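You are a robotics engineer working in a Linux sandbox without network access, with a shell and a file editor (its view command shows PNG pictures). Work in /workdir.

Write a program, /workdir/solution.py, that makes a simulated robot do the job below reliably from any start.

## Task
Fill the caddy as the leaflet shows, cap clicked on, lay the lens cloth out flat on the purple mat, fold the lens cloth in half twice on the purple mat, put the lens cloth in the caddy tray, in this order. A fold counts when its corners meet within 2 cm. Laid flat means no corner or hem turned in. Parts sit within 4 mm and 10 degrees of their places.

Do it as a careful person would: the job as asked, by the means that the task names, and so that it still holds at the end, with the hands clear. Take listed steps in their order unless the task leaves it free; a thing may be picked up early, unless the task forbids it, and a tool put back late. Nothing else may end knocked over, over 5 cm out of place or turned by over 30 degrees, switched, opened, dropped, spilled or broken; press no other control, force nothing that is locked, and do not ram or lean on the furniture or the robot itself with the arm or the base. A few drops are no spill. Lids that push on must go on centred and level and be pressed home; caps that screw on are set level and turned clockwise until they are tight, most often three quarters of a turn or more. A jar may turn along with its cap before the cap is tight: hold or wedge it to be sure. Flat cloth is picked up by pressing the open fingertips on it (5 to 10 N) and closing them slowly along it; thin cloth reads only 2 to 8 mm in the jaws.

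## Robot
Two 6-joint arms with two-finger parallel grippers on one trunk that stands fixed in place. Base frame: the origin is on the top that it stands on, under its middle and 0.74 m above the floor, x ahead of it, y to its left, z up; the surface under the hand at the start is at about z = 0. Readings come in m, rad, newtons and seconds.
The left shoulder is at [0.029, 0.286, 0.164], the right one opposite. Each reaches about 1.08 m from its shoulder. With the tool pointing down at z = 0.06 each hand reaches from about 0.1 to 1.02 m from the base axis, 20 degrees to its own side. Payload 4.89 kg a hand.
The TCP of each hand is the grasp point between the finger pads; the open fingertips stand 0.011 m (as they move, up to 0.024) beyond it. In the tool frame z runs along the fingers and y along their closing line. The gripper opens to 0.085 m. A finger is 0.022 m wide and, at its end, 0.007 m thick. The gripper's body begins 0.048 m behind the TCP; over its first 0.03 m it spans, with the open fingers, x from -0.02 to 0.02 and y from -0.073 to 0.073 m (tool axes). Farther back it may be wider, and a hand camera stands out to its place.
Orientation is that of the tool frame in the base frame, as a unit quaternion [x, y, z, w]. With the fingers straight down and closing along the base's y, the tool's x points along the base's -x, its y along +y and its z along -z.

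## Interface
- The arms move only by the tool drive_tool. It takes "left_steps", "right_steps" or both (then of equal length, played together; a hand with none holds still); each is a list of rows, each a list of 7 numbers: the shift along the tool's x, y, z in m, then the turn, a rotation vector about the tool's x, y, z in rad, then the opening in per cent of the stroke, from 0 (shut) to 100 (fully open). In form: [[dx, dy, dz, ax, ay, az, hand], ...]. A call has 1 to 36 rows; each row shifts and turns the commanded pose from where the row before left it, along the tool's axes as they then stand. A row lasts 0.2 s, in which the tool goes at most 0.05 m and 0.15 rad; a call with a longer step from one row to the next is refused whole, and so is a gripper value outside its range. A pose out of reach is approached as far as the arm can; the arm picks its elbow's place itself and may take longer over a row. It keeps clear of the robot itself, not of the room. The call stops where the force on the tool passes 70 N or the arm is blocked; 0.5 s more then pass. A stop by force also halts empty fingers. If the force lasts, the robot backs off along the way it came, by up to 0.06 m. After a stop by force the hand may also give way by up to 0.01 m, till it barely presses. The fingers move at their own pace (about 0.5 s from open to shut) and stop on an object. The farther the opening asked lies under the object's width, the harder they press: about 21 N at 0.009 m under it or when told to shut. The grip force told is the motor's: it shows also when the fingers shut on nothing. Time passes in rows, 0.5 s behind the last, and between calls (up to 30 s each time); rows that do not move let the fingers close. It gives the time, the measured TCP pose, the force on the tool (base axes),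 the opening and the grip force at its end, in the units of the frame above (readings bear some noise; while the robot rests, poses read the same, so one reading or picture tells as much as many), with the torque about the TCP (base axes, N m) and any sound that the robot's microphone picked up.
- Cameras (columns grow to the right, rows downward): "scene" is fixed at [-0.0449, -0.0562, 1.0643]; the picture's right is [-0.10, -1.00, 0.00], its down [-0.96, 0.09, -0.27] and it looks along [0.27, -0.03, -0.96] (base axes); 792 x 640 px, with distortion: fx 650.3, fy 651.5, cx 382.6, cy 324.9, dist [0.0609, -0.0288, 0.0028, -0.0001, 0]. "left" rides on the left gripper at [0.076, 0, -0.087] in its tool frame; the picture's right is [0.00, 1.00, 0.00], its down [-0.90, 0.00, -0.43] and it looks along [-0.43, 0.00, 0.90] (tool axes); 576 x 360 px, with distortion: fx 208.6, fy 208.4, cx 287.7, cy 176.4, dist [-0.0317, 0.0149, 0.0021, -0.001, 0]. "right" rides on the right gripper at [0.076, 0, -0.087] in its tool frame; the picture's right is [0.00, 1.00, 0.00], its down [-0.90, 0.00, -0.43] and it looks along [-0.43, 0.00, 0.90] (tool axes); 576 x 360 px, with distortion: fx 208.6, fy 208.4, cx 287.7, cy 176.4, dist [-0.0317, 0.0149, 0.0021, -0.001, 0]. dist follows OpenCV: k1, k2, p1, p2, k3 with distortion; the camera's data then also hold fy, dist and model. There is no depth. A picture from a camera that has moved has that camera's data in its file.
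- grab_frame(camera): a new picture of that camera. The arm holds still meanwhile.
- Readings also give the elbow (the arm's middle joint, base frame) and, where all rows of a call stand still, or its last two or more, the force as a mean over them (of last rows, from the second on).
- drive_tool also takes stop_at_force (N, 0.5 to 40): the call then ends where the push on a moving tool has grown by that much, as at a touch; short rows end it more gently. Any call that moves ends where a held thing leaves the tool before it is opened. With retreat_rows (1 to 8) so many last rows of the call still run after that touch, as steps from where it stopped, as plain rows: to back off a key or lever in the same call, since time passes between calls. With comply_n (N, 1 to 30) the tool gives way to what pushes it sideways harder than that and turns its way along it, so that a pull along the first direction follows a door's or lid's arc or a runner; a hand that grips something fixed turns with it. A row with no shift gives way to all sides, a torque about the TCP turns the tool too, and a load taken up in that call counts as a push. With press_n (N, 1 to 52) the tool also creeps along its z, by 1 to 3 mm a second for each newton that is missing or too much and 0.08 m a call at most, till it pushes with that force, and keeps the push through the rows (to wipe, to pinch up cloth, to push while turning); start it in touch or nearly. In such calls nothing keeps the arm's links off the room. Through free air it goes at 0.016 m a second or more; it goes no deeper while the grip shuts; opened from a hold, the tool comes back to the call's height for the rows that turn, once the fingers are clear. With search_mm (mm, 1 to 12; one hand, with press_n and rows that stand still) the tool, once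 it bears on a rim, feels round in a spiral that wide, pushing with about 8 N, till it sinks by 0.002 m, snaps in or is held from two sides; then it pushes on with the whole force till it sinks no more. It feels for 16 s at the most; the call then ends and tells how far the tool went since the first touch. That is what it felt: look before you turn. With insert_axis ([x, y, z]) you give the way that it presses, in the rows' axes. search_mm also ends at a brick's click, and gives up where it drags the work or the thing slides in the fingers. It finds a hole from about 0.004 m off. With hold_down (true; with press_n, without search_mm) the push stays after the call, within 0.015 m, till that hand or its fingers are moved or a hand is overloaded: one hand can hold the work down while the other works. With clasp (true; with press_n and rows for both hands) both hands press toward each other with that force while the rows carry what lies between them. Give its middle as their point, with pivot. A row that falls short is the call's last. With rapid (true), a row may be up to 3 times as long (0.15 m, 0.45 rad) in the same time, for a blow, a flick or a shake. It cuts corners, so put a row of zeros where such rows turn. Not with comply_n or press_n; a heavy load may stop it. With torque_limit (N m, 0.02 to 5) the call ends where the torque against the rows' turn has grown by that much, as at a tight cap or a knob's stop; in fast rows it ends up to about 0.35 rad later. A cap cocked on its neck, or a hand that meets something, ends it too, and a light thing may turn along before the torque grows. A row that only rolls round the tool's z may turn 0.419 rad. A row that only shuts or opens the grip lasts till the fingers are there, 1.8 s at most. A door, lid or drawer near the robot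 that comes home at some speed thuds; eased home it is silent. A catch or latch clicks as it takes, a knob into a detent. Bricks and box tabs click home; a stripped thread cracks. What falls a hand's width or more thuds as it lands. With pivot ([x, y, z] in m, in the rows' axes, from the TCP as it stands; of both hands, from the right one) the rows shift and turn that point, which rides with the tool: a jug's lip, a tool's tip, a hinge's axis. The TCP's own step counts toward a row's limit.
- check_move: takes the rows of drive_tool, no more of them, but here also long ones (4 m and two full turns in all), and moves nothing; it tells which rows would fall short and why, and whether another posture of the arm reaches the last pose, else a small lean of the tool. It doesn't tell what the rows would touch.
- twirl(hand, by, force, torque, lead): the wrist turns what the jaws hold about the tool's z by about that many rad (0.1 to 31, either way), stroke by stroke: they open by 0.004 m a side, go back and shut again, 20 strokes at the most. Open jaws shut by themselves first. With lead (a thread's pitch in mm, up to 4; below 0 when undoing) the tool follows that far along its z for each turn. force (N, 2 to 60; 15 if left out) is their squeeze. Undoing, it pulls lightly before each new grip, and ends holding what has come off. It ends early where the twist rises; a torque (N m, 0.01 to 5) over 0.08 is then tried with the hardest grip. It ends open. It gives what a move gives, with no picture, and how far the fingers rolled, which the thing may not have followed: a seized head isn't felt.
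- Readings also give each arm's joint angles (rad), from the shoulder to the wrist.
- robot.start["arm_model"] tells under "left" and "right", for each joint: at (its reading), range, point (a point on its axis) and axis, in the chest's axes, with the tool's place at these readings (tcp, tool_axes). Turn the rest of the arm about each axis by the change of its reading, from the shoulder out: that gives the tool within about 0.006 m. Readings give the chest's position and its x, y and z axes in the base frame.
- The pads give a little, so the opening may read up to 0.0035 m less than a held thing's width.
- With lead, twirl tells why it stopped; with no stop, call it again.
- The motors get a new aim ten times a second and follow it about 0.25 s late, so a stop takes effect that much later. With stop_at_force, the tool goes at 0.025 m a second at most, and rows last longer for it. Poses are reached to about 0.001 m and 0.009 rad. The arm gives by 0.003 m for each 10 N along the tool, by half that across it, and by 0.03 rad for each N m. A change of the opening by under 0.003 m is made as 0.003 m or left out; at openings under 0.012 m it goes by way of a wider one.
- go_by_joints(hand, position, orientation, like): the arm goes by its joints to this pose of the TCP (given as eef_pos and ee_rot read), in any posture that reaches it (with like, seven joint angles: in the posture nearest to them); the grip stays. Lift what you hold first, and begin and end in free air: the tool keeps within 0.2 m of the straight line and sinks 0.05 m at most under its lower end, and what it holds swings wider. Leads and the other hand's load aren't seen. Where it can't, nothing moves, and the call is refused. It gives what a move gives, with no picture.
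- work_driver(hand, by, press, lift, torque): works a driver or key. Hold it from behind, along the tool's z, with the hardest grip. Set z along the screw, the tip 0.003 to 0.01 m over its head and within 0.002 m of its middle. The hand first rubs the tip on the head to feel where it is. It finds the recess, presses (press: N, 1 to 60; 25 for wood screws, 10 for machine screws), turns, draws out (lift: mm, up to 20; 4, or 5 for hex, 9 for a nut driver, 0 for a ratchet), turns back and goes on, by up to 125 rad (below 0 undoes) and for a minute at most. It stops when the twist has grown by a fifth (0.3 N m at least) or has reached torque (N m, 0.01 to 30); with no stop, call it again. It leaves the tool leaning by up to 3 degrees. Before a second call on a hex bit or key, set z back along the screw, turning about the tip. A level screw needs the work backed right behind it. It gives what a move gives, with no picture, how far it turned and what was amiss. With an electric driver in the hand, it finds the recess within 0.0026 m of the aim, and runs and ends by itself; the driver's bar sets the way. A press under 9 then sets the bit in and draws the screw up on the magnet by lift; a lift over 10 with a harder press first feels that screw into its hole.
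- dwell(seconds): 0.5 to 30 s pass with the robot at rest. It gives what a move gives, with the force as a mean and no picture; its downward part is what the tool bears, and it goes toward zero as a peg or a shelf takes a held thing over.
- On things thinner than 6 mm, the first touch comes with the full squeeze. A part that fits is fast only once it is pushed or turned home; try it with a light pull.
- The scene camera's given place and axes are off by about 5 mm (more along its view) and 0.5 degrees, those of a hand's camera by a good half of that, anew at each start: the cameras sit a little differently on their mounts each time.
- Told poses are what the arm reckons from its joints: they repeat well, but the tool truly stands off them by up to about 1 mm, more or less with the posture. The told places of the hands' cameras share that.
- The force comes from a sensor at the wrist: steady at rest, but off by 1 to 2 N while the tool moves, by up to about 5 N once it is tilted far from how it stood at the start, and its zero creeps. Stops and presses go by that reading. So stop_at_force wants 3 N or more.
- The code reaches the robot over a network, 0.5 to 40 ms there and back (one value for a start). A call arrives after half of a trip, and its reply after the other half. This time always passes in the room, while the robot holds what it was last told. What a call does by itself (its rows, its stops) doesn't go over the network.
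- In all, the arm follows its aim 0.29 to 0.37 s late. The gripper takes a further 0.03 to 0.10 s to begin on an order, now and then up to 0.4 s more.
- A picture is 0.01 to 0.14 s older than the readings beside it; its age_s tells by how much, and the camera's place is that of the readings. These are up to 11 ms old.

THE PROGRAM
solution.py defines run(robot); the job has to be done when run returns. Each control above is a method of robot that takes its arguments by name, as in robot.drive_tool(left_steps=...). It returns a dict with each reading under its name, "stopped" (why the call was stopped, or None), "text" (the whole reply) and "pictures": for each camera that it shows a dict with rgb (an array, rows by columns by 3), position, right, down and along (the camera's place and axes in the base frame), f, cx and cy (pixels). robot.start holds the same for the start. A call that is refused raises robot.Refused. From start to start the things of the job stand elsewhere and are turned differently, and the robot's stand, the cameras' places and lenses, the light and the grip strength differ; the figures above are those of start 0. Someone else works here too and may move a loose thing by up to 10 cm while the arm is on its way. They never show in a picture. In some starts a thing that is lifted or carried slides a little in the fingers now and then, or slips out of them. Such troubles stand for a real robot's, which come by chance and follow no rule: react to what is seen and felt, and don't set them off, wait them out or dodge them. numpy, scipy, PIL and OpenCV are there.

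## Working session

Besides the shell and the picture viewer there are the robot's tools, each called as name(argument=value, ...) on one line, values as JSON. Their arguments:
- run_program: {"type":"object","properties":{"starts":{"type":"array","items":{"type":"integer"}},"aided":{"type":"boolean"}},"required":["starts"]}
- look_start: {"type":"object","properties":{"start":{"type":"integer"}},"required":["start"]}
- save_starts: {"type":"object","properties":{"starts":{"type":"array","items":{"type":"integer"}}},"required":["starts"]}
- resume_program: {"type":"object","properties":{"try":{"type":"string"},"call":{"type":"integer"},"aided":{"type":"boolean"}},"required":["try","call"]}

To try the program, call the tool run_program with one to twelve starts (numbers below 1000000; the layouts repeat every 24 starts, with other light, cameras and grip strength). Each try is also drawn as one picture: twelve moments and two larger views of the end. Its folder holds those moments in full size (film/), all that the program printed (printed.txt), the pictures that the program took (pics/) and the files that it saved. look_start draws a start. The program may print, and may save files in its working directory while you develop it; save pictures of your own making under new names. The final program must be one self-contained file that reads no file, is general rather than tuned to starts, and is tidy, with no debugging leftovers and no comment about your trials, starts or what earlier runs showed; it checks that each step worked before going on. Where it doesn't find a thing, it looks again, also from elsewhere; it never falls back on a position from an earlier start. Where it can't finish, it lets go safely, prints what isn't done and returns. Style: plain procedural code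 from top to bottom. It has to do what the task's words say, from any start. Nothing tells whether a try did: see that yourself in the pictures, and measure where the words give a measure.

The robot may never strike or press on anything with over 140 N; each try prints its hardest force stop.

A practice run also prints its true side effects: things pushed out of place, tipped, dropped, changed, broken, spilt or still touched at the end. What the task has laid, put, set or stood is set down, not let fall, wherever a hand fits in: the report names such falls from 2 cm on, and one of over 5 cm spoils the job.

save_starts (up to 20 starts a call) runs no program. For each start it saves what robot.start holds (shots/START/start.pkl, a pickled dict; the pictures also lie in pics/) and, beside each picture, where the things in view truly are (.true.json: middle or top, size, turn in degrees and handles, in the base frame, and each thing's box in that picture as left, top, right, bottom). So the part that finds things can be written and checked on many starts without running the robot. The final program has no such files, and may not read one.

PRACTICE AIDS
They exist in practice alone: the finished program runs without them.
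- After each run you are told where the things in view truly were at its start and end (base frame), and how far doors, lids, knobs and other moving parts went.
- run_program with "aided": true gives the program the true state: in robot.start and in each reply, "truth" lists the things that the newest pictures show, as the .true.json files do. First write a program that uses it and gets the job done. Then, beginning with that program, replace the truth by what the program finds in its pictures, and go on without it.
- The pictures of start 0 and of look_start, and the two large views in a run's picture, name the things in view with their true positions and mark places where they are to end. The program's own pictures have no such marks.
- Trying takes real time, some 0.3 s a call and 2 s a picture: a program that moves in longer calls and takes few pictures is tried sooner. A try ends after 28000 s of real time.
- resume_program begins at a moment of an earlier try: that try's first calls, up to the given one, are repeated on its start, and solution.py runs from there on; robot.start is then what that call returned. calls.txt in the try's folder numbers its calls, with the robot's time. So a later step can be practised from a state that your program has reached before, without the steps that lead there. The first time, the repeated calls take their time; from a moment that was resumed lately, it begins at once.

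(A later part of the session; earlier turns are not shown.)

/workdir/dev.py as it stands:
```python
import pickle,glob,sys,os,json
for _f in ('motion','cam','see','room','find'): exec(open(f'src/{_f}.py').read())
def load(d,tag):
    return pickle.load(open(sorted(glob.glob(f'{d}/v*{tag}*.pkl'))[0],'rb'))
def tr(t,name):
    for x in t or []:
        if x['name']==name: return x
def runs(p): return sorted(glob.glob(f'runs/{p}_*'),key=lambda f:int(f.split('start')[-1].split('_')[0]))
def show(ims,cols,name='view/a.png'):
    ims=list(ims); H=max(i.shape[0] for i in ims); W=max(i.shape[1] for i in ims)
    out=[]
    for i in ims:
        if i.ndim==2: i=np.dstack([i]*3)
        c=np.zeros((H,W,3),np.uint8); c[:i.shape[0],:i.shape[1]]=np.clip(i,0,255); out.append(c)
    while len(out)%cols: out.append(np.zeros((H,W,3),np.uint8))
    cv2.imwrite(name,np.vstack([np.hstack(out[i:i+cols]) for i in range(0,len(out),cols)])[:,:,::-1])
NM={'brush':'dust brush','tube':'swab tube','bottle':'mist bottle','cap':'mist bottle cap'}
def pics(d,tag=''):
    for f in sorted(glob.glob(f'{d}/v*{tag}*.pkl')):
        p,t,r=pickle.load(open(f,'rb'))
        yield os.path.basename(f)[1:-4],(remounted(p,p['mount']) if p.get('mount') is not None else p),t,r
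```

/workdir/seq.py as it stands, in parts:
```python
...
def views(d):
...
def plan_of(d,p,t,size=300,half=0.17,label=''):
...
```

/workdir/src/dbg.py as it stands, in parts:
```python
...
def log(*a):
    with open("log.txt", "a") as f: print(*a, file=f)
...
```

run_program(starts=[3,4,5,8,13,15,16,18,22,23], aided=true)

```text
start 3: the program ran to its end; ended at 496 s after 262 calls; force stops 1, the hardest at 70 N; side effects: none; picture: runs/036_start3/film.png
truly, at the start (base frame, m): dust brush middle [0.438, 0.175, 0.007], turned -121.0 degrees; swab tube middle [0.224, 0.145, 0.036], turned 155.0 degrees; mist bottle middle [0.3, 0.14, 0.05], turned 97.0 degrees; mist bottle cap middle [0.162, 0.276, 0.013], turned -120.0 degrees; lens cloth middle [0.086, 0.16, 0.017], its own corners [[0.177, 0.115, 0.001], [0.164, 0.2, 0.015], [0.027, 0.153, 0.001], [0.049, 0.06, 0.001]], 26% lying open; purple mat top [0.38, -0.09, 0.002], turned -90.0 degrees; caddy tray top [0.322, -0.382, 0.004], turned -90.0 degrees; leaflet middle [0.645, -0.45, 0.133], turned -90.0 degrees; cleaning caddy middle [0.35, -0.382, 0.01], turned -90.0 degrees; thumb nut middle [0.485, 0.39, 0.009], turned -90.0 degrees; top pad middle [0.42, 0.365, 0.006], turned -90.0 degrees; thumb nut middle [0.485, 0.442, 0.009], turned -90.0 degrees
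truly, at the end (base frame, m): dust brush middle [0.438, 0.175, 0.007], turned -121.0 degrees; swab tube middle [0.224, 0.145, 0.036], turned 155.0 degrees; mist bottle middle [0.3, 0.14, 0.05], turned 97.0 degrees; mist bottle cap middle [0.162, 0.276, 0.013], turned -120.0 degrees; lens cloth middle [0.37, -0.112, 0.005], its own corners [[0.488, -0.194, 0.007], [0.233, -0.196, 0.003], [0.244, 0.029, 0.003], [0.516, 0.014, 0.006]], 87% lying open; purple mat top [0.38, -0.09, 0.002], turned -90.0 degrees; caddy tray top [0.322, -0.382, 0.004], turned -90.0 degrees; top pad middle [0.42, 0.365, 0.006], turned -90.0 degrees; thumb nut middle [0.485, 0.39, 0.009], turned -90.0 degrees; thumb nut middle [0.485, 0.442, 0.009], turned -90.0 degrees; pressure plate middle [0.295, 0.38, 0.02], turned -90.0 degrees; thumb nut middle [0.485, 0.494, 0.009], turned -90.0 degrees; new screen middle [0.42, 0.508, 0.01], turned -90.0 degrees; thumb nut middle [0.485, 0.546, 0.009], turned -90.0 degrees; leaflet middle [0.637, 0.58, 0.133], turned -90.0 degrees; press base middle [0.3, 0.58, 0.035], turned -90.0 degrees

start 4: the program ran to its end; ended at 508 s after 251 calls; force stops 0; side effects: none; picture: runs/036_start4/film.png
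truly, at the start (base frame, m): dust brush middle [0.309, 0.276, 0.007], turned -20.0 degrees; swab tube middle [0.421, 0.169, 0.036], turned 30.0 degrees; mist bottle middle [0.323, 0.207, 0.05], turned 117.0 degrees; mist bottle cap middle [0.106, 0.075, 0.013], turned 49.0 degrees; lens cloth middle [0.071, 0.216, 0.016], its own corners [[0.171, 0.173, 0.001], [0.157, 0.248, 0.02], [0.004, 0.217, 0.001], [0.045, 0.117, 0.001]], 27% lying open; purple mat top [0.33, -0.04, 0.002], turned -90.0 degrees; caddy tray top [0.272, -0.332, 0.004], turned -90.0 degrees; leaflet middle [0.586, -0.383, 0.133], turned -92.0 degrees; thumb nut middle [0.435, 0.44, 0.009], turned -90.0 degrees; cleaning caddy middle [0.3, -0.332, 0.01], turned -90.0 degrees; top pad middle [0.37, 0.415, 0.006], turned -90.0 degrees; thumb nut middle [0.435, 0.492, 0.009], turned -90.0 degrees; leaflet middle [0.587, 0.63, 0.133], turned -90.0 degrees; thumb nut middle [0.435, 0.544, 0.009], turned -90.0 degrees
truly, at the end (base frame, m): dust brush middle [0.309, 0.276, 0.007], turned -20.0 degrees; swab tube middle [0.421, 0.169, 0.036], turned 29.0 degrees; mist bottle middle [0.323, 0.207, 0.05], turned 117.0 degrees; mist bottle cap middle [0.106, 0.075, 0.013], turned 49.0 degrees; lens cloth middle [0.318, -0.019, 0.006], its own corners [[0.183, -0.156, 0.003], [0.195, 0.115, 0.018], [0.444, 0.079, 0.003], [0.433, -0.138, 0.004]], 89% lying open; purple mat top [0.33, -0.04, 0.002], turned -90.0 degrees; caddy tray top [0.272, -0.332, 0.004], turned -90.0 degrees; top pad middle [0.37, 0.415, 0.006], turned -90.0 degrees; thumb nut middle [0.435, 0.44, 0.009], turned -90.0 degrees; thumb nut middle [0.435, 0.492, 0.009], turned -90.0 degrees; pressure plate middle [0.245, 0.43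, 0.02], turned -90.0 degrees; thumb nut middle [0.435, 0.544, 0.009], turned -90.0 degrees; new screen middle [0.37, 0.558, 0.01], turned -90.0 degrees; thumb nut middle [0.435, 0.596, 0.009], turned -90.0 degrees; leaflet middle [0.587, 0.63, 0.133], turned -90.0 degrees; press base middle [0.25, 0.63, 0.035], turned -90.0 degrees

start 5: the program ran to its end; ended at 519 s after 272 calls; force stops 0; side effects: none; picture: runs/036_start5/film.png
truly, at the start (base frame, m): dust brush middle [0.311, 0.162, 0.008], turned 91.0 degrees; swab tube middle [0.373, 0.241, 0.036], turned 28.0 degrees; mist bottle middle [0.139, 0.137, 0.05], turned 118.0 degrees; mist bottle cap middle [0.219, 0.161, 0.013], turned 87.0 degrees; lens cloth middle [-0.007, 0.251, 0.017], its own corners [[0.071, 0.194, 0.012], [0.081, 0.267, 0.008], [-0.08, 0.273, 0.001], [-0.062, 0.154, 0.001]], 25% lying open; purple mat top [0.33, -0.04, 0.002], turned -90.0 degrees; leaflet middle [0.594, -0.406, 0.133], turned -90.0 degrees; cleaning caddy middle [0.3, -0.332, 0.01], turned -90.0 degrees; thumb nut middle [0.435, 0.44, 0.009], turned -90.0 degrees; top pad middle [0.37, 0.415, 0.006], turned -90.0 degrees; thumb nut middle [0.435, 0.492, 0.009], turned -90.0 degrees
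truly, at the end (base frame, m): dust brush middle [0.308, 0.174, 0.007], turned 81.0 degrees; swab tube middle [0.373, 0.241, 0.036], turned 28.0 degrees; mist bottle middle [0.139, 0.137, 0.05], turned 118.0 degrees; mist bottle cap middle [0.219, 0.161, 0.013], turned 87.0 degrees; lens cloth middle [0.343, -0.028, 0.004], its own corners [[0.217, -0.172, 0.003], [0.487, -0.156, 0.003], [0.473, 0.118, 0.008], [0.198, 0.098, 0.007]], 99% lying open; purple mat top [0.33, -0.04, 0.002], turned -90.0 degrees; caddy tray top [0.272, -0.332, 0.004], turned -90.0 degrees; top pad middle [0.37, 0.415, 0.006], turned -90.0 degrees; thumb nut middle [0.435, 0.44, 0.009], turned -90.0 degrees; thumb nut middle [0.435, 0.492, 0.009], turned -90.0 degrees; cleaning caddy middle [0.3, -0.332, 0.01], turned -90.0 degrees; pressure plate middle [0.245, 0.43, 0.02], turned -90.0 degrees; thumb nut middle [0.435, 0.544, 0.009], turned -90.0 degrees; new screen middle [0.37, 0.558, 0.01], turned -90.0 degrees; thumb nut middle [0.435, 0.596, 0.009], turned -90.0 degrees; leaflet middle [0.587, 0.63, 0.133], turned -90.0 degrees

start 8: the program ran to its end; ended at 514 s after 250 calls; force stops 3, the hardest at 76 N; side effects: none; picture: runs/036_start8/film.png
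truly, at the start (base frame, m): dust brush middle [0.219, 0.277, 0.007], turned -157.0 degrees; swab tube middle [0.55, 0.202, 0.036], turned 57.0 degrees; mist bottle middle [0.41, 0.315, 0.05], turned 62.0 degrees; mist bottle cap middle [0.568, 0.134, 0.013], turned 86.0 degrees; lens cloth middle [0.047, 0.223, 0.016], its own corners [[0.146, 0.215, 0.012], [0.112, 0.288, 0.007], [-0.013, 0.198, 0.001], [0.048, 0.111, 0.001]], 27% lying open; purple mat top [0.38, 0.01, 0.002], turned -90.0 degrees; caddy tray top [0.322, -0.282, 0.004], turned -90.0 degrees; leaflet middle [0.635, -0.342, 0.133], turned -92.0 degrees; thumb nut middle [0.485, 0.49, 0.009], turned -90.0 degrees; top pad middle [0.42, 0.465, 0.006], turned -90.0 degrees; cleaning caddy middle [0.35, -0.282, 0.01], turned -90.0 degrees; thumb nut middle [0.485, 0.542, 0.009], turned -90.0 degrees; pressure plate middle [0.295, 0.48, 0.02], turned -90.0 degrees
truly, at the end (base frame, m): dust brush middle [0.219, 0.277, 0.007], turned -157.0 degrees; swab tube middle [0.55, 0.202, 0.036], turned 57.0 degrees; mist bottle middle [0.41, 0.315, 0.05], turned 62.0 degrees; mist bottle cap middle [0.559, 0.132, 0.013], turned 87.0 degrees; lens cloth middle [0.364, 0.002, 0.006], its own corners [[0.488, 0.145, 0.003], [0.236, 0.127, 0.003], [0.236, -0.121, 0.003], [0.503, -0.119, 0.003]], 87% lying open; purple mat top [0.38, 0.01, 0.002], turned -90.0 degrees; caddy tray top [0.323, -0.284, 0.004], turned -90.0 degrees; top pad middle [0.42, 0.465, 0.006], turned -90.0 degrees; thumb nut middle [0.485, 0.49, 0.009], turned -90.0 degrees; thumb nut middle [0.485, 0.542, 0.009], turned -90.0 degrees; pressure plate middle [0.295, 0.48, 0.02], turned -90.0 degrees; thumb nut middle [0.485, 0.594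, 0.009], turned -90.0 degrees; new screen middle [0.42, 0.608, 0.01], turned -90.0 degrees; thumb nut middle [0.485, 0.646, 0.009], turned -90.0 degrees; leaflet middle [0.637, 0.68, 0.133], turned -90.0 degrees; press base middle [0.3, 0.68, 0.035], turned -90.0 degrees

start 13: the program ran to its end; ended at 527 s after 262 calls; force stops 0; side effects: none; picture: runs/036_start13/film.png
truly, at the start (base frame, m): dust brush middle [0.601, 0.299, 0.007], turned 33.0 degrees; swab tube middle [0.399, 0.284, 0.036], turned 16.0 degrees; mist bottle middle [0.251, 0.243, 0.05], turned 100.0 degrees; mist bottle cap middle [0.323, 0.232, 0.013], turned 168.0 degrees; lens cloth middle [0.09, 0.184, 0.017], its own corners [[0.184, 0.16, 0.006], [0.163, 0.239, 0.011], [0.002, 0.163, 0.001], [0.094, 0.082, 0.001]], 26% lying open; purple mat top [0.38, 0.01, 0.002], turned -90.0 degrees; caddy tray top [0.322, -0.282, 0.004], turned -90.0 degrees; leaflet middle [0.645, -0.35, 0.133], turned -90.0 degrees; thumb nut middle [0.485, 0.49, 0.009], turned -90.0 degrees; cleaning caddy middle [0.35, -0.282, 0.01], turned -90.0 degrees; thumb nut middle [0.485, 0.542, 0.009], turned -90.0 degrees; top pad middle [0.42, 0.465, 0.006], turned -90.0 degrees; leaflet middle [0.637, 0.68, 0.133], turned -90.0 degrees; thumb nut middle [0.485, 0.594, 0.009], turned -90.0 degrees; new screen middle [0.42, 0.608, 0.01], turned -90.0 degrees; thumb nut middle [0.485, 0.646, 0.009], turned -90.0 degrees
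truly, at the end (base frame, m): dust brush middle [0.601, 0.299, 0.007], turned 33.0 degrees; swab tube middle [0.399, 0.284, 0.036], turned 16.0 degrees; mist bottle middle [0.251, 0.243, 0.05], turned 100.0 degrees; mist bottle cap middle [0.323, 0.232, 0.013], turned 168.0 degrees; lens cloth middle [0.371, 0.03, 0.005], its own corners [[0.236, -0.111, 0.006], [0.508, -0.101, 0.003], [0.502, 0.174, 0.003], [0.233, 0.153, 0.007]], 97% lying open; purple mat top [0.38, 0.01, 0.002], turned -90.0 degrees; caddy tray top [0.322, -0.282, 0.004], turned -90.0 degrees; top pad middle [0.42, 0.465, 0.006], turned -90.0 degrees; thumb nut middle [0.485, 0.49, 0.009], turned -90.0 degrees; thumb nut middle [0.485, 0.542, 0.009], turned -90.0 degrees; cleaning caddy middle [0.35, -0.282, 0.01], turned -90.0 degrees; pressure plate middle [0.295, 0.48, 0.02], turned -90.0 degrees; thumb nut middle [0.485, 0.594, 0.009], turned -90.0 degrees; new screen middle [0.42, 0.608, 0.01], turned -90.0 degrees; thumb nut middle [0.485, 0.646, 0.009], turned -90.0 degrees; leaflet middle [0.637, 0.68, 0.133], turned -90.0 degrees

start 15: the program ran to its end; ended at 484 s after 245 calls; force stops 0; side effects: none; picture: runs/036_start15/film.png
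truly, at the start (base frame, m): dust brush middle [0.338, 0.159, 0.007], turned 53.0 degrees; swab tube middle [0.27, 0.143, 0.036], turned -68.0 degrees; mist bottle middle [0.238, 0.249, 0.05], turned 18.0 degrees; mist bottle cap middle [0.534, 0.135, 0.013], turned -153.0 degrees; lens cloth middle [0.079, 0.145, 0.017], its own corners [[0.166, 0.117, 0.013], [0.152, 0.198, 0.012], [0.021, 0.116, 0.001], [0.094, 0.04, 0.001]], 26% lying open; purple mat top [0.38, -0.09, 0.002], turned -90.0 degrees; caddy tray top [0.322, -0.382, 0.004], turned -90.0 degrees; leaflet middle [0.64, -0.435, 0.133], turned -92.0 degrees; cleaning caddy middle [0.35, -0.382, 0.01], turned -90.0 degrees; thumb nut middle [0.485, 0.39, 0.009], turned -90.0 degrees; top pad middle [0.42, 0.365, 0.006], turned -90.0 degrees; thumb nut middle [0.485, 0.442, 0.009], turned -90.0 degrees; thumb nut middle [0.485, 0.494, 0.009], turned -90.0 degrees
truly, at the end (base frame, m): dust brush middle [0.338, 0.159, 0.007], turned 53.0 degrees; swab tube middle [0.27, 0.143, 0.036], turned -68.0 degrees; mist bottle middle [0.238, 0.249, 0.05], turned 18.0 degrees; mist bottle cap middle [0.534, 0.135, 0.013], turned -153.0 degrees; lens cloth middle [0.364, -0.077, 0.007], its own corners [[0.235, -0.211, 0.007], [0.237, 0.058, 0.012], [0.495, 0.02, 0.003], [0.478, -0.147, 0.005]], 84% lying open; purple mat top [0.38, -0.09, 0.002], turned -90.0 degrees; caddy tray top [0.322, -0.382, 0.004], turned -90.0 degrees; top pad middle [0.42, 0.365, 0.006], turned -90.0 degrees; thumb nut middle [0.485, 0.39, 0.009], turned -90.0 degrees; thumb nut middle [0.485, 0.442, 0.009], turned -90.0 degrees; pressure plate middle [0.295, 0.38, 0.02], turned -90.0 degrees; thumb nut middle [0.485, 0.494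, 0.009], turned -90.0 degrees; new screen middle [0.42, 0.508, 0.01], turned -90.0 degrees; thumb nut middle [0.485, 0.546, 0.009], turned -90.0 degrees; leaflet middle [0.637, 0.58, 0.133], turned -90.0 degrees; press base middle [0.3, 0.58, 0.035], turned -90.0 degrees

start 16: the program ran to its end; ended at 507 s after 260 calls; force stops 0; side effects: none; picture: runs/036_start16/film.png
truly, at the start (base frame, m): dust brush middle [0.409, 0.291, 0.007], turned -4.0 degrees; swab tube middle [0.472, 0.243, 0.036], turned 44.0 degrees; mist bottle middle [0.335, 0.18, 0.05], turned 167.0 degrees; mist bottle cap middle [0.126, 0.192, 0.013], turned -154.0 degrees; lens cloth middle [0.043, 0.241, 0.018], its own corners [[0.129, 0.206, 0.012], [0.101, 0.288, 0.023], [-0.024, 0.231, 0.001], [0.026, 0.135, 0.001]], 24% lying open; purple mat top [0.33, -0.04, 0.002], turned -90.0 degrees; caddy tray top [0.272, -0.332, 0.004], turned -90.0 degrees; leaflet middle [0.599, -0.386, 0.133], turned -90.0 degrees; thumb nut middle [0.435, 0.44, 0.009], turned -90.0 degrees; thumb nut middle [0.435, 0.492, 0.009], turned -90.0 degrees; top pad middle [0.37, 0.415, 0.006], turned -90.0 degrees; leaflet middle [0.587, 0.63, 0.133], turned -90.0 degrees; thumb nut middle [0.435, 0.544, 0.009], turned -90.0 degrees; cleaning caddy middle [0.3, -0.332, 0.01], turned -90.0 degrees; thumb nut middle [0.435, 0.596, 0.009], turned -90.0 degrees; new screen middle [0.37, 0.558, 0.01], turned -90.0 degrees
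truly, at the end (base frame, m): dust brush middle [0.409, 0.291, 0.007], turned -4.0 degrees; swab tube middle [0.472, 0.243, 0.036], turned 44.0 degrees; mist bottle middle [0.335, 0.18, 0.05], turned 167.0 degrees; mist bottle cap middle [0.129, 0.187, 0.013], turned -164.0 degrees; lens cloth middle [0.314, -0.006, 0.005], its own corners [[0.461, -0.13, 0.004], [0.202, -0.121, 0.003], [0.166, 0.103, 0.003], [0.43, 0.135, 0.011]], 92% lying open; purple mat top [0.33, -0.04, 0.002], turned -90.0 degrees; caddy tray top [0.272, -0.332, 0.004], turned -90.0 degrees; top pad middle [0.37, 0.415, 0.006], turned -90.0 degrees; thumb nut middle [0.435, 0.44, 0.009], turned -90.0 degrees; thumb nut middle [0.435, 0.492, 0.009], turned -90.0 degrees; pressure plate middle [0.245, 0.43, 0.02], turned -90.0 degrees; thumb nut middle [0.435, 0.544, 0.009], turned -90.0 degrees; new screen middle [0.37, 0.558, 0.01], turned -90.0 degrees; thumb nut middle [0.435, 0.596, 0.009], turned -90.0 degrees; leaflet middle [0.587, 0.63, 0.133], turned -90.0 degrees; press base middle [0.25, 0.63, 0.035], turned -90.0 degrees

start 18: the program ran to its end; ended at 485 s after 230 calls; force stops 0; side effects: none; picture: runs/036_start18/film.png
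truly, at the start (base frame, m): dust brush middle [0.328, 0.227, 0.007], turned -101.0 degrees; swab tube middle [0.148, 0.154, 0.036], turned -69.0 degrees; mist bottle middle [0.401, 0.305, 0.05], turned -82.0 degrees; mist bottle cap middle [0.176, 0.211, 0.013], turned 103.0 degrees; lens cloth middle [0.073, 0.227, 0.018], its own corners [[0.168, 0.22, 0.02], [0.139, 0.289, 0.016], [0.019, 0.209, 0.001], [0.083, 0.117, 0.001]], 25% lying open; purple mat top [0.38, 0.01, 0.002], turned -90.0 degrees; caddy tray top [0.322, -0.282, 0.004], turned -90.0 degrees; leaflet middle [0.642, -0.344, 0.133], turned -91.0 degrees; thumb nut middle [0.485, 0.49, 0.009], turned -90.0 degrees; thumb nut middle [0.485, 0.542, 0.009], turned -90.0 degrees; top pad middle [0.42, 0.465, 0.006], turned -90.0 degrees; leaflet middle [0.637, 0.68, 0.133], turned -90.0 degrees; thumb nut middle [0.485, 0.594, 0.009], turned -90.0 degrees; cleaning caddy middle [0.35, -0.282, 0.01], turned -90.0 degrees; thumb nut middle [0.485, 0.646, 0.009], turned -90.0 degrees; new screen middle [0.42, 0.608, 0.01], turned -90.0 degrees
truly, at the end (base frame, m): dust brush middle [0.328, 0.227, 0.007], turned -101.0 degrees; swab tube middle [0.148, 0.154, 0.036], turned -69.0 degrees; mist bottle middle [0.401, 0.305, 0.05], turned -82.0 degrees; mist bottle cap middle [0.176, 0.21, 0.013], turned 103.0 degrees; lens cloth middle [0.396, 0.071, 0.011], its own corners [[0.349, -0.101, 0.003], [0.472, -0.001, 0.018], [0.445, 0.213, 0.001], [0.293, 0.152, 0.003]], 60% lying open; purple mat top [0.38, 0.01, 0.002], turned -90.0 degrees; caddy tray top [0.322, -0.282, 0.004], turned -90.0 degrees; top pad middle [0.42, 0.465, 0.006], turned -90.0 degrees; thumb nut middle [0.485, 0.49, 0.009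], turned -90.0 degrees; thumb nut middle [0.485, 0.542, 0.009], turned -90.0 degrees; pressure plate middle [0.295, 0.48, 0.02], turned -90.0 degrees; thumb nut middle [0.485, 0.594, 0.009], turned -90.0 degrees; new screen middle [0.42, 0.608, 0.01], turned -90.0 degrees; thumb nut middle [0.485, 0.646, 0.009], turned -90.0 degrees; leaflet middle [0.637, 0.68, 0.133], turned -90.0 degrees; press base middle [0.3, 0.68, 0.035], turned -90.0 degrees

start 22: the program ran to its end; ended at 501 s after 259 calls; force stops 0; side effects: none; picture: runs/036_start22/film.png
truly, at the start (base frame, m): dust brush middle [0.579, 0.037, 0.007], turned 24.0 degrees; swab tube middle [0.263, 0.242, 0.036], turned -68.0 degrees; mist bottle middle [0.355, 0.227, 0.05], turned -18.0 degrees; mist bottle cap middle [0.301, 0.172, 0.013], turned -91.0 degrees; lens cloth middle [-0.017, 0.222, 0.019], its own corners [[0.069, 0.181, 0.011], [0.06, 0.261, 0.013], [-0.069, 0.207, 0.001], [-0.043, 0.114, 0.001]], 23% lying open; purple mat top [0.33, -0.04, 0.002], turned -90.0 degrees; caddy tray top [0.272, -0.332, 0.004], turned -90.0 degrees; leaflet middle [0.595, -0.4, 0.133], turned -90.0 degrees; cleaning caddy middle [0.3, -0.332, 0.01], turned -90.0 degrees; thumb nut middle [0.435, 0.44, 0.009], turned -90.0 degrees; leaflet middle [0.587, 0.63, 0.133], turned -90.0 degrees; thumb nut middle [0.435, 0.492, 0.009], turned -90.0 degrees; top pad middle [0.37, 0.415, 0.006], turned -90.0 degrees
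truly, at the end (base frame, m): dust brush middle [0.579, 0.037, 0.007], turned 24.0 degrees; swab tube middle [0.263, 0.242, 0.036], turned -68.0 degrees; mist bottle middle [0.355, 0.227, 0.05], turned -18.0 degrees; mist bottle cap middle [0.301, 0.172, 0.013], turned -91.0 degrees; lens cloth middle [0.314, -0.032, 0.005], its own corners [[0.182, -0.169, 0.009], [0.443, -0.133, 0.004], [0.452, 0.097, 0.006], [0.191, 0.087, 0.003]], 90% lying open; purple mat top [0.33, -0.04, 0.002], turned -90.0 degrees; caddy tray top [0.272, -0.332, 0.004], turned -90.0 degrees; top pad middle [0.37, 0.415, 0.006], turned -90.0 degrees; thumb nut middle [0.435, 0.44, 0.009], turned -90.0 degrees; thumb nut middle [0.435, 0.492, 0.009], turned -90.0 degrees; pressure plate middle [0.245, 0.43, 0.02], turned -90.0 degrees; thumb nut middle [0.435, 0.544, 0.009], turned -90.0 degrees; new screen middle [0.37, 0.558, 0.01], turned -90.0 degrees; thumb nut middle [0.435, 0.596, 0.009], turned -90.0 degrees; leaflet middle [0.587, 0.63, 0.133], turned -90.0 degrees; press base middle [0.25, 0.63, 0.035], turned -90.0 degrees

start 23: the program ran to its end; ended at 507 s after 263 calls; force stops 0; side effects: none; picture: runs/036_start23/film.png
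truly, at the start (base frame, m): dust brush middle [0.355, 0.248, 0.007], turned 11.0 degrees; swab tube middle [0.207, 0.269, 0.036], turned 143.0 degrees; mist bottle middle [0.496, 0.237, 0.05], turned -105.0 degrees; mist bottle cap middle [0.198, 0.085, 0.013], turned -64.0 degrees; lens cloth middle [0.029, 0.191, 0.017], its own corners [[0.113, 0.158, 0.001], [0.106, 0.236, 0.013], [-0.036, 0.191, 0.001], [0.008, 0.082, 0.001]], 25% lying open; purple mat top [0.38, -0.04, 0.002], turned -90.0 degrees; caddy tray top [0.322, -0.332, 0.004], turned -90.0 degrees; leaflet middle [0.645, -0.4, 0.133], turned -90.0 degrees; thumb nut middle [0.485, 0.44, 0.009], turned -90.0 degrees; cleaning caddy middle [0.35, -0.332, 0.01], turned -90.0 degrees; top pad middle [0.42, 0.415, 0.006], turned -90.0 degrees; thumb nut middle [0.485, 0.492, 0.009], turned -90.0 degrees; thumb nut middle [0.485, 0.544, 0.009], turned -90.0 degrees; leaflet middle [0.636, 0.63, 0.133], turned -90.0 degrees
truly, at the end (base frame, m): dust brush middle [0.355, 0.248, 0.007], turned 11.0 degrees; swab tube middle [0.207, 0.269, 0.036], turned 143.0 degrees; mist bottle middle [0.496, 0.237, 0.05], turned -105.0 degrees; mist bottle cap middle [0.199, 0.086, 0.013], turned -64.0 degrees; lens cloth middle [0.394, -0.024, 0.004], its own corners [[0.531, 0.114, 0.005], [0.531, -0.159, 0.007], [0.257, -0.162, 0.003], [0.256, 0.107, 0.008]], 100% lying open; purple mat top [0.38, -0.04, 0.002], turned -90.0 degrees; caddy tray top [0.322, -0.332, 0.004], turned -90.0 degrees; top pad middle [0.42, 0.415, 0.006], turned -90.0 degrees; thumb nut middle [0.485, 0.44, 0.009], turned -90.0 degrees; thumb nut middle [0.485, 0.492, 0.009], turned -90.0 degrees; cleaning caddy middle [0.35,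 -0.332, 0.01], turned -90.0 degrees; pressure plate middle [0.295, 0.43, 0.02], turned -90.0 degrees; thumb nut middle [0.485, 0.544, 0.009], turned -90.0 degrees; new screen middle [0.42, 0.558, 0.01], turned -90.0 degrees; thumb nut middle [0.485, 0.596, 0.009], turned -90.0 degrees; leaflet middle [0.636, 0.63, 0.133], turned -90.0 degrees
```

```bash
cd /workdir; cat > /tmp/t9.py <<'E'
import glob,sys,numpy as np,collections
R=[]
for f in glob.glob(f'runs/{sys.argv[1]}_*/log.txt'):
    for l in open(f):
        if l.startswith('DRAG'):
            w=l.split(); d=dict(mode=w[1],conf=w[2],step=w[3],side=w[4],sense=w[5]); d.update({w[i]:float(w[i+1]) for i in range(6,len(w),2)}); R.append(d)
R=[r for r in R if r['hand']>20]
print(len(R))
for keys in (['mode'],['conf'],['step'],['side'],['sense'],['mode','conf']):
    G=collections.defaultdict(list)
    for r in R: G[tuple(r[k] for k in keys)].append(r)
    for k in sorted(G):
        g=G[k]; q=np.array([r['after']/r['hand'] for r in g])
        print(k,len(g),'mean %.2f'%q.mean(),'q',np.round(np.percentile(q,[10,25,50,75,90]),2),'fn %.1f+-%.1f ft %.1f f0 %.1f dz %.1f'%(np.mean([r['fn'] for r in g]),np.std([r['fn'] for r in g]),np.mean([r['ft'] for r in g]),np.mean([r['f0'] for r in g]),np.mean([r['dz'] for r in g])))
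    print()
E
python3 /tmp/t9.py 036; for d in runs/036_start*; do echo "== $d"; grep -E "VARIANT|STOP|TROUBLE|\[view\]" $d/log.txt | sed -e 's/.*open \([0-9.]*\) top \([0-9]*\)/ \1/' -e 's/.*left the tool.*/L/' -e 's/.*STOP.*/STOP/' -e 's/VARIANT \(.\).*/|\1/' | tr '\n' ' ' | sed -e 's/  */ /g'; echo; done
```

```text
228
('d1',) 59 mean 0.61 q [0.21 0.44 0.65 0.82 0.91] fn 2.7+-2.0 ft 2.5 f0 3.0 dz -1.1
('d25',) 53 mean 0.64 q [0.29 0.47 0.68 0.87 1.01] fn 4.5+-2.9 ft 4.5 f0 3.0 dz -1.5
('p2',) 64 mean 0.57 q [0.16 0.46 0.62 0.78 0.89] fn 1.8+-1.3 ft 1.9 f0 2.4 dz -1.5
('p5',) 52 mean 0.62 q [0.26 0.49 0.69 0.8  0.87] fn 4.2+-1.9 ft 3.3 f0 5.5 dz -2.0

('edge',) 51 mean 0.76 q [0.45 0.66 0.8  0.9  1.  ] fn 4.0+-2.4 ft 3.5 f0 3.4 dz -0.3
('one',) 62 mean 0.48 q [0.2  0.33 0.49 0.65 0.76] fn 2.4+-1.6 ft 2.7 f0 3.3 dz -3.0
('point',) 55 mean 0.61 q [0.17 0.47 0.69 0.78 0.9 ] fn 1.9+-1.6 ft 2.0 f0 3.1 dz -2.1
('two',) 60 mean 0.62 q [0.21 0.55 0.68 0.79 0.89] fn 4.6+-2.5 ft 3.8 f0 3.8 dz -0.4

('0.004',) 118 mean 0.59 q [0.15 0.44 0.64 0.79 0.9 ] fn 3.3+-2.3 ft 3.4 f0 3.3 dz -1.5
('0.01',) 110 mean 0.63 q [0.28 0.49 0.66 0.8  0.92] fn 3.1+-2.3 ft 2.5 f0 3.6 dz -1.5

('left',) 114 mean 0.63 q [0.26 0.47 0.68 0.83 0.91] fn 3.3+-2.3 ft 3.1 f0 3.7 dz -1.6
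('right',) 114 mean 0.59 q [0.18 0.43 0.64 0.76 0.9 ] fn 3.1+-2.4 ft 2.8 f0 3.1 dz -1.4

('-1',) 114 mean 0.63 q [0.22 0.47 0.69 0.82 0.94] fn 2.9+-2.3 ft 2.7 f0 3.3 dz -1.4
('1',) 114 mean 0.59 q [0.19 0.44 0.64 0.77 0.89] fn 3.5+-2.3 ft 3.2 f0 3.6 dz -1.6

('d1', 'edge') 10 mean 0.81 q [0.61 0.76 0.84 0.92 0.94] fn 4.4+-1.8 ft 3.8 f0 2.8 dz -0.4
('d1', 'one') 16 mean 0.56 q [0.38 0.44 0.51 0.69 0.76] fn 1.8+-0.6 ft 2.0 f0 2.6 dz -1.4
('d1', 'point') 18 mean 0.62 q [0.23 0.48 0.73 0.82 0.89] fn 1.5+-0.7 ft 1.5 f0 3.2 dz -1.7
('d1', 'two') 15 mean 0.50 q [0.02 0.17 0.64 0.73 0.87] fn 4.1+-2.4 ft 3.3 f0 3.1 dz -0.4
('d25', 'edge') 13 mean 0.77 q [0.47 0.68 0.82 0.92 1.02] fn 6.0+-1.8 ft 4.8 f0 2.8 dz -0.9
('d25', 'one') 13 mean 0.40 q [0.19 0.33 0.45 0.5  0.62] fn 1.9+-1.1 ft 4.5 f0 2.9 dz -2.9
('d25', 'point') 9 mean 0.68 q [0.37 0.47 0.63 0.9  1.04] fn 1.8+-0.7 ft 1.6 f0 3.1 dz -2.5
('d25', 'two') 18 mean 0.71 q [0.44 0.68 0.75 0.85 0.94] fn 6.5+-2.6 ft 5.8 f0 3.3 dz -0.6
('p2', 'edge') 15 mean 0.69 q [0.45 0.59 0.71 0.85 0.93] fn 1.7+-1.5 ft 1.8 f0 2.7 dz 0.3
('p2', 'one') 19 mean 0.46 q [0.14 0.27 0.55 0.62 0.75] fn 1.8+-0.8 ft 1.7 f0 2.6 dz -3.2
('p2', 'point') 20 mean 0.58 q [0.02 0.46 0.67 0.78 0.89] fn 1.5+-1.4 ft 2.0 f0 2.1 dz -1.8
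('p2', 'two') 10 mean 0.62 q [0.44 0.55 0.62 0.74 0.8 ] fn 2.3+-1.3 ft 2.5 f0 2.3 dz -0.2
('p5', 'edge') 13 mean 0.80 q [0.72 0.76 0.8  0.87 1.  ] fn 4.1+-1.9 ft 3.8 f0 5.3 dz -0.2
('p5', 'one') 14 mean 0.47 q [0.25 0.29 0.49 0.67 0.81] fn 4.2+-2.0 ft 3.1 f0 5.4 dz -4.6
('p5', 'point') 8 mean 0.56 q [0.33 0.48 0.64 0.7  0.72] fn 3.8+-2.6 ft 3.4 f0 5.4 dz -3.6
('p5', 'two') 17 mean 0.63 q [0.28 0.65 0.67 0.79 0.83] fn 4.5+-1.3 ft 3.1 f0 5.8 dz -0.4

== runs/036_start13
 0.29 |c 0.34 |c 0.91 0.88 0.95 0.94 0.97 |a 0.94 0.97 0.97 0.94 1.00 |b 0.94 0.97 0.98 0.99 0.99 |c 0.95 0.97 
== runs/036_start15
 0.26 |b 0.33 |b 0.77 |b 0.85 0.93 0.98 0.99 1.00 |c 0.89 0.90 0.92 0.90 0.95 |a 0.82 0.89 0.90 0.90 0.90 |b 0.84 
== runs/036_start16
 0.29 |b 0.51 |b L 0.89 0.93 0.98 1.00 1.00 |c 0.93 0.91 0.98 0.96 1.00 |a L 0.89 0.89 0.92 0.92 0.93 |b 0.86 0.92 
== runs/036_start18
 0.31 |a 0.62 |a 0.66 |a 0.78 |a 0.89 0.86 0.93 0.98 0.97 |b 0.94 0.95 0.99 1.00 0.98 |c 0.91 |a 0.84 0.60 
== runs/036_start22
 0.29 |c 0.38 |c 0.86 0.93 1.00 0.99 1.00 |a 0.88 0.94 0.97 0.95 0.99 |b 0.87 |c 0.90 0.94 0.99 0.97 0.93 |a L 0.90 
== runs/036_start23
 0.31 |c 0.39 |c 0.51 |c 0.98 1.00 0.98 0.98 1.00 |a 0.90 |b L 0.95 0.99 0.99 1.00 1.00 |c 0.97 0.99 1.00 1.00 1.00 
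== runs/036_start3
 0.29 |a 0.34 |a 0.87 0.91 0.96 0.96 0.95 |b STOP 0.90 0.94 0.97 0.64 |c 0.92 0.93 0.94 0.93 0.95 |a L 0.80 0.88 0.86 0.84 0.87 
== runs/036_start4
 0.32 |b 0.42 |b 0.44 |b 0.75 |b 0.91 0.96 0.99 1.00 1.00 |c 0.94 0.94 0.97 |a 0.86 0.89 0.93 0.96 0.97 |b L L 0.89 
== runs/036_start5
 0.26 |b 0.33 |b L 0.77 |b 0.88 0.94 0.93 0.93 0.94 |c 0.95 0.98 0.98 0.99 1.00 |a 0.90 0.98 0.97 0.99 1.00 |b 0.95 0.99 
== runs/036_start8
 0.33 |a STOP STOP 0.33 |a 0.57 |a STOP 0.61 |a 0.93 1.00 1.00 L 0.99 0.98 |b 0.97 0.98 0.98 1.00 1.00 |c 0.93 |a 0.91 0.87 
```

```bash
cd /workdir; cat > /tmp/t7.py <<'E'
exec(open('dev.py').read())
import re
exec(open('seq.py').read().split("if __name__")[0])
ims=[]
for spec in sys.argv[2:]:
    s,rng=spec.split(':',1); d=f'runs/{sys.argv[1]}_start{s}'
    names=[]; cur=''
    for l in open(d+'/log.txt'):
        if l.startswith('VARIANT'): cur=l.split()[1]
        elif l.startswith('DRAG'): w=l.split(); cur=(cur if cur!='out' else w[5]+w[1])+w[2][0]
        elif l.startswith('[view]'): names.append(cur); cur='out'
    V=list(zip(names,views(d)))
    for nm,(a,k,n,p,t) in eval('V['+rng+']'):
        ims.append(plan_of(d,p,t,300,label='%s:%s #%d'%(s,nm,k)))
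show(ims,5)
E
python3 /tmp/t7.py 036 15:8:13 15:13:18 16:12:17 3:7:11 18:16:17 5:3:8 3:16:21 && echo ok
```

```text
ok
```

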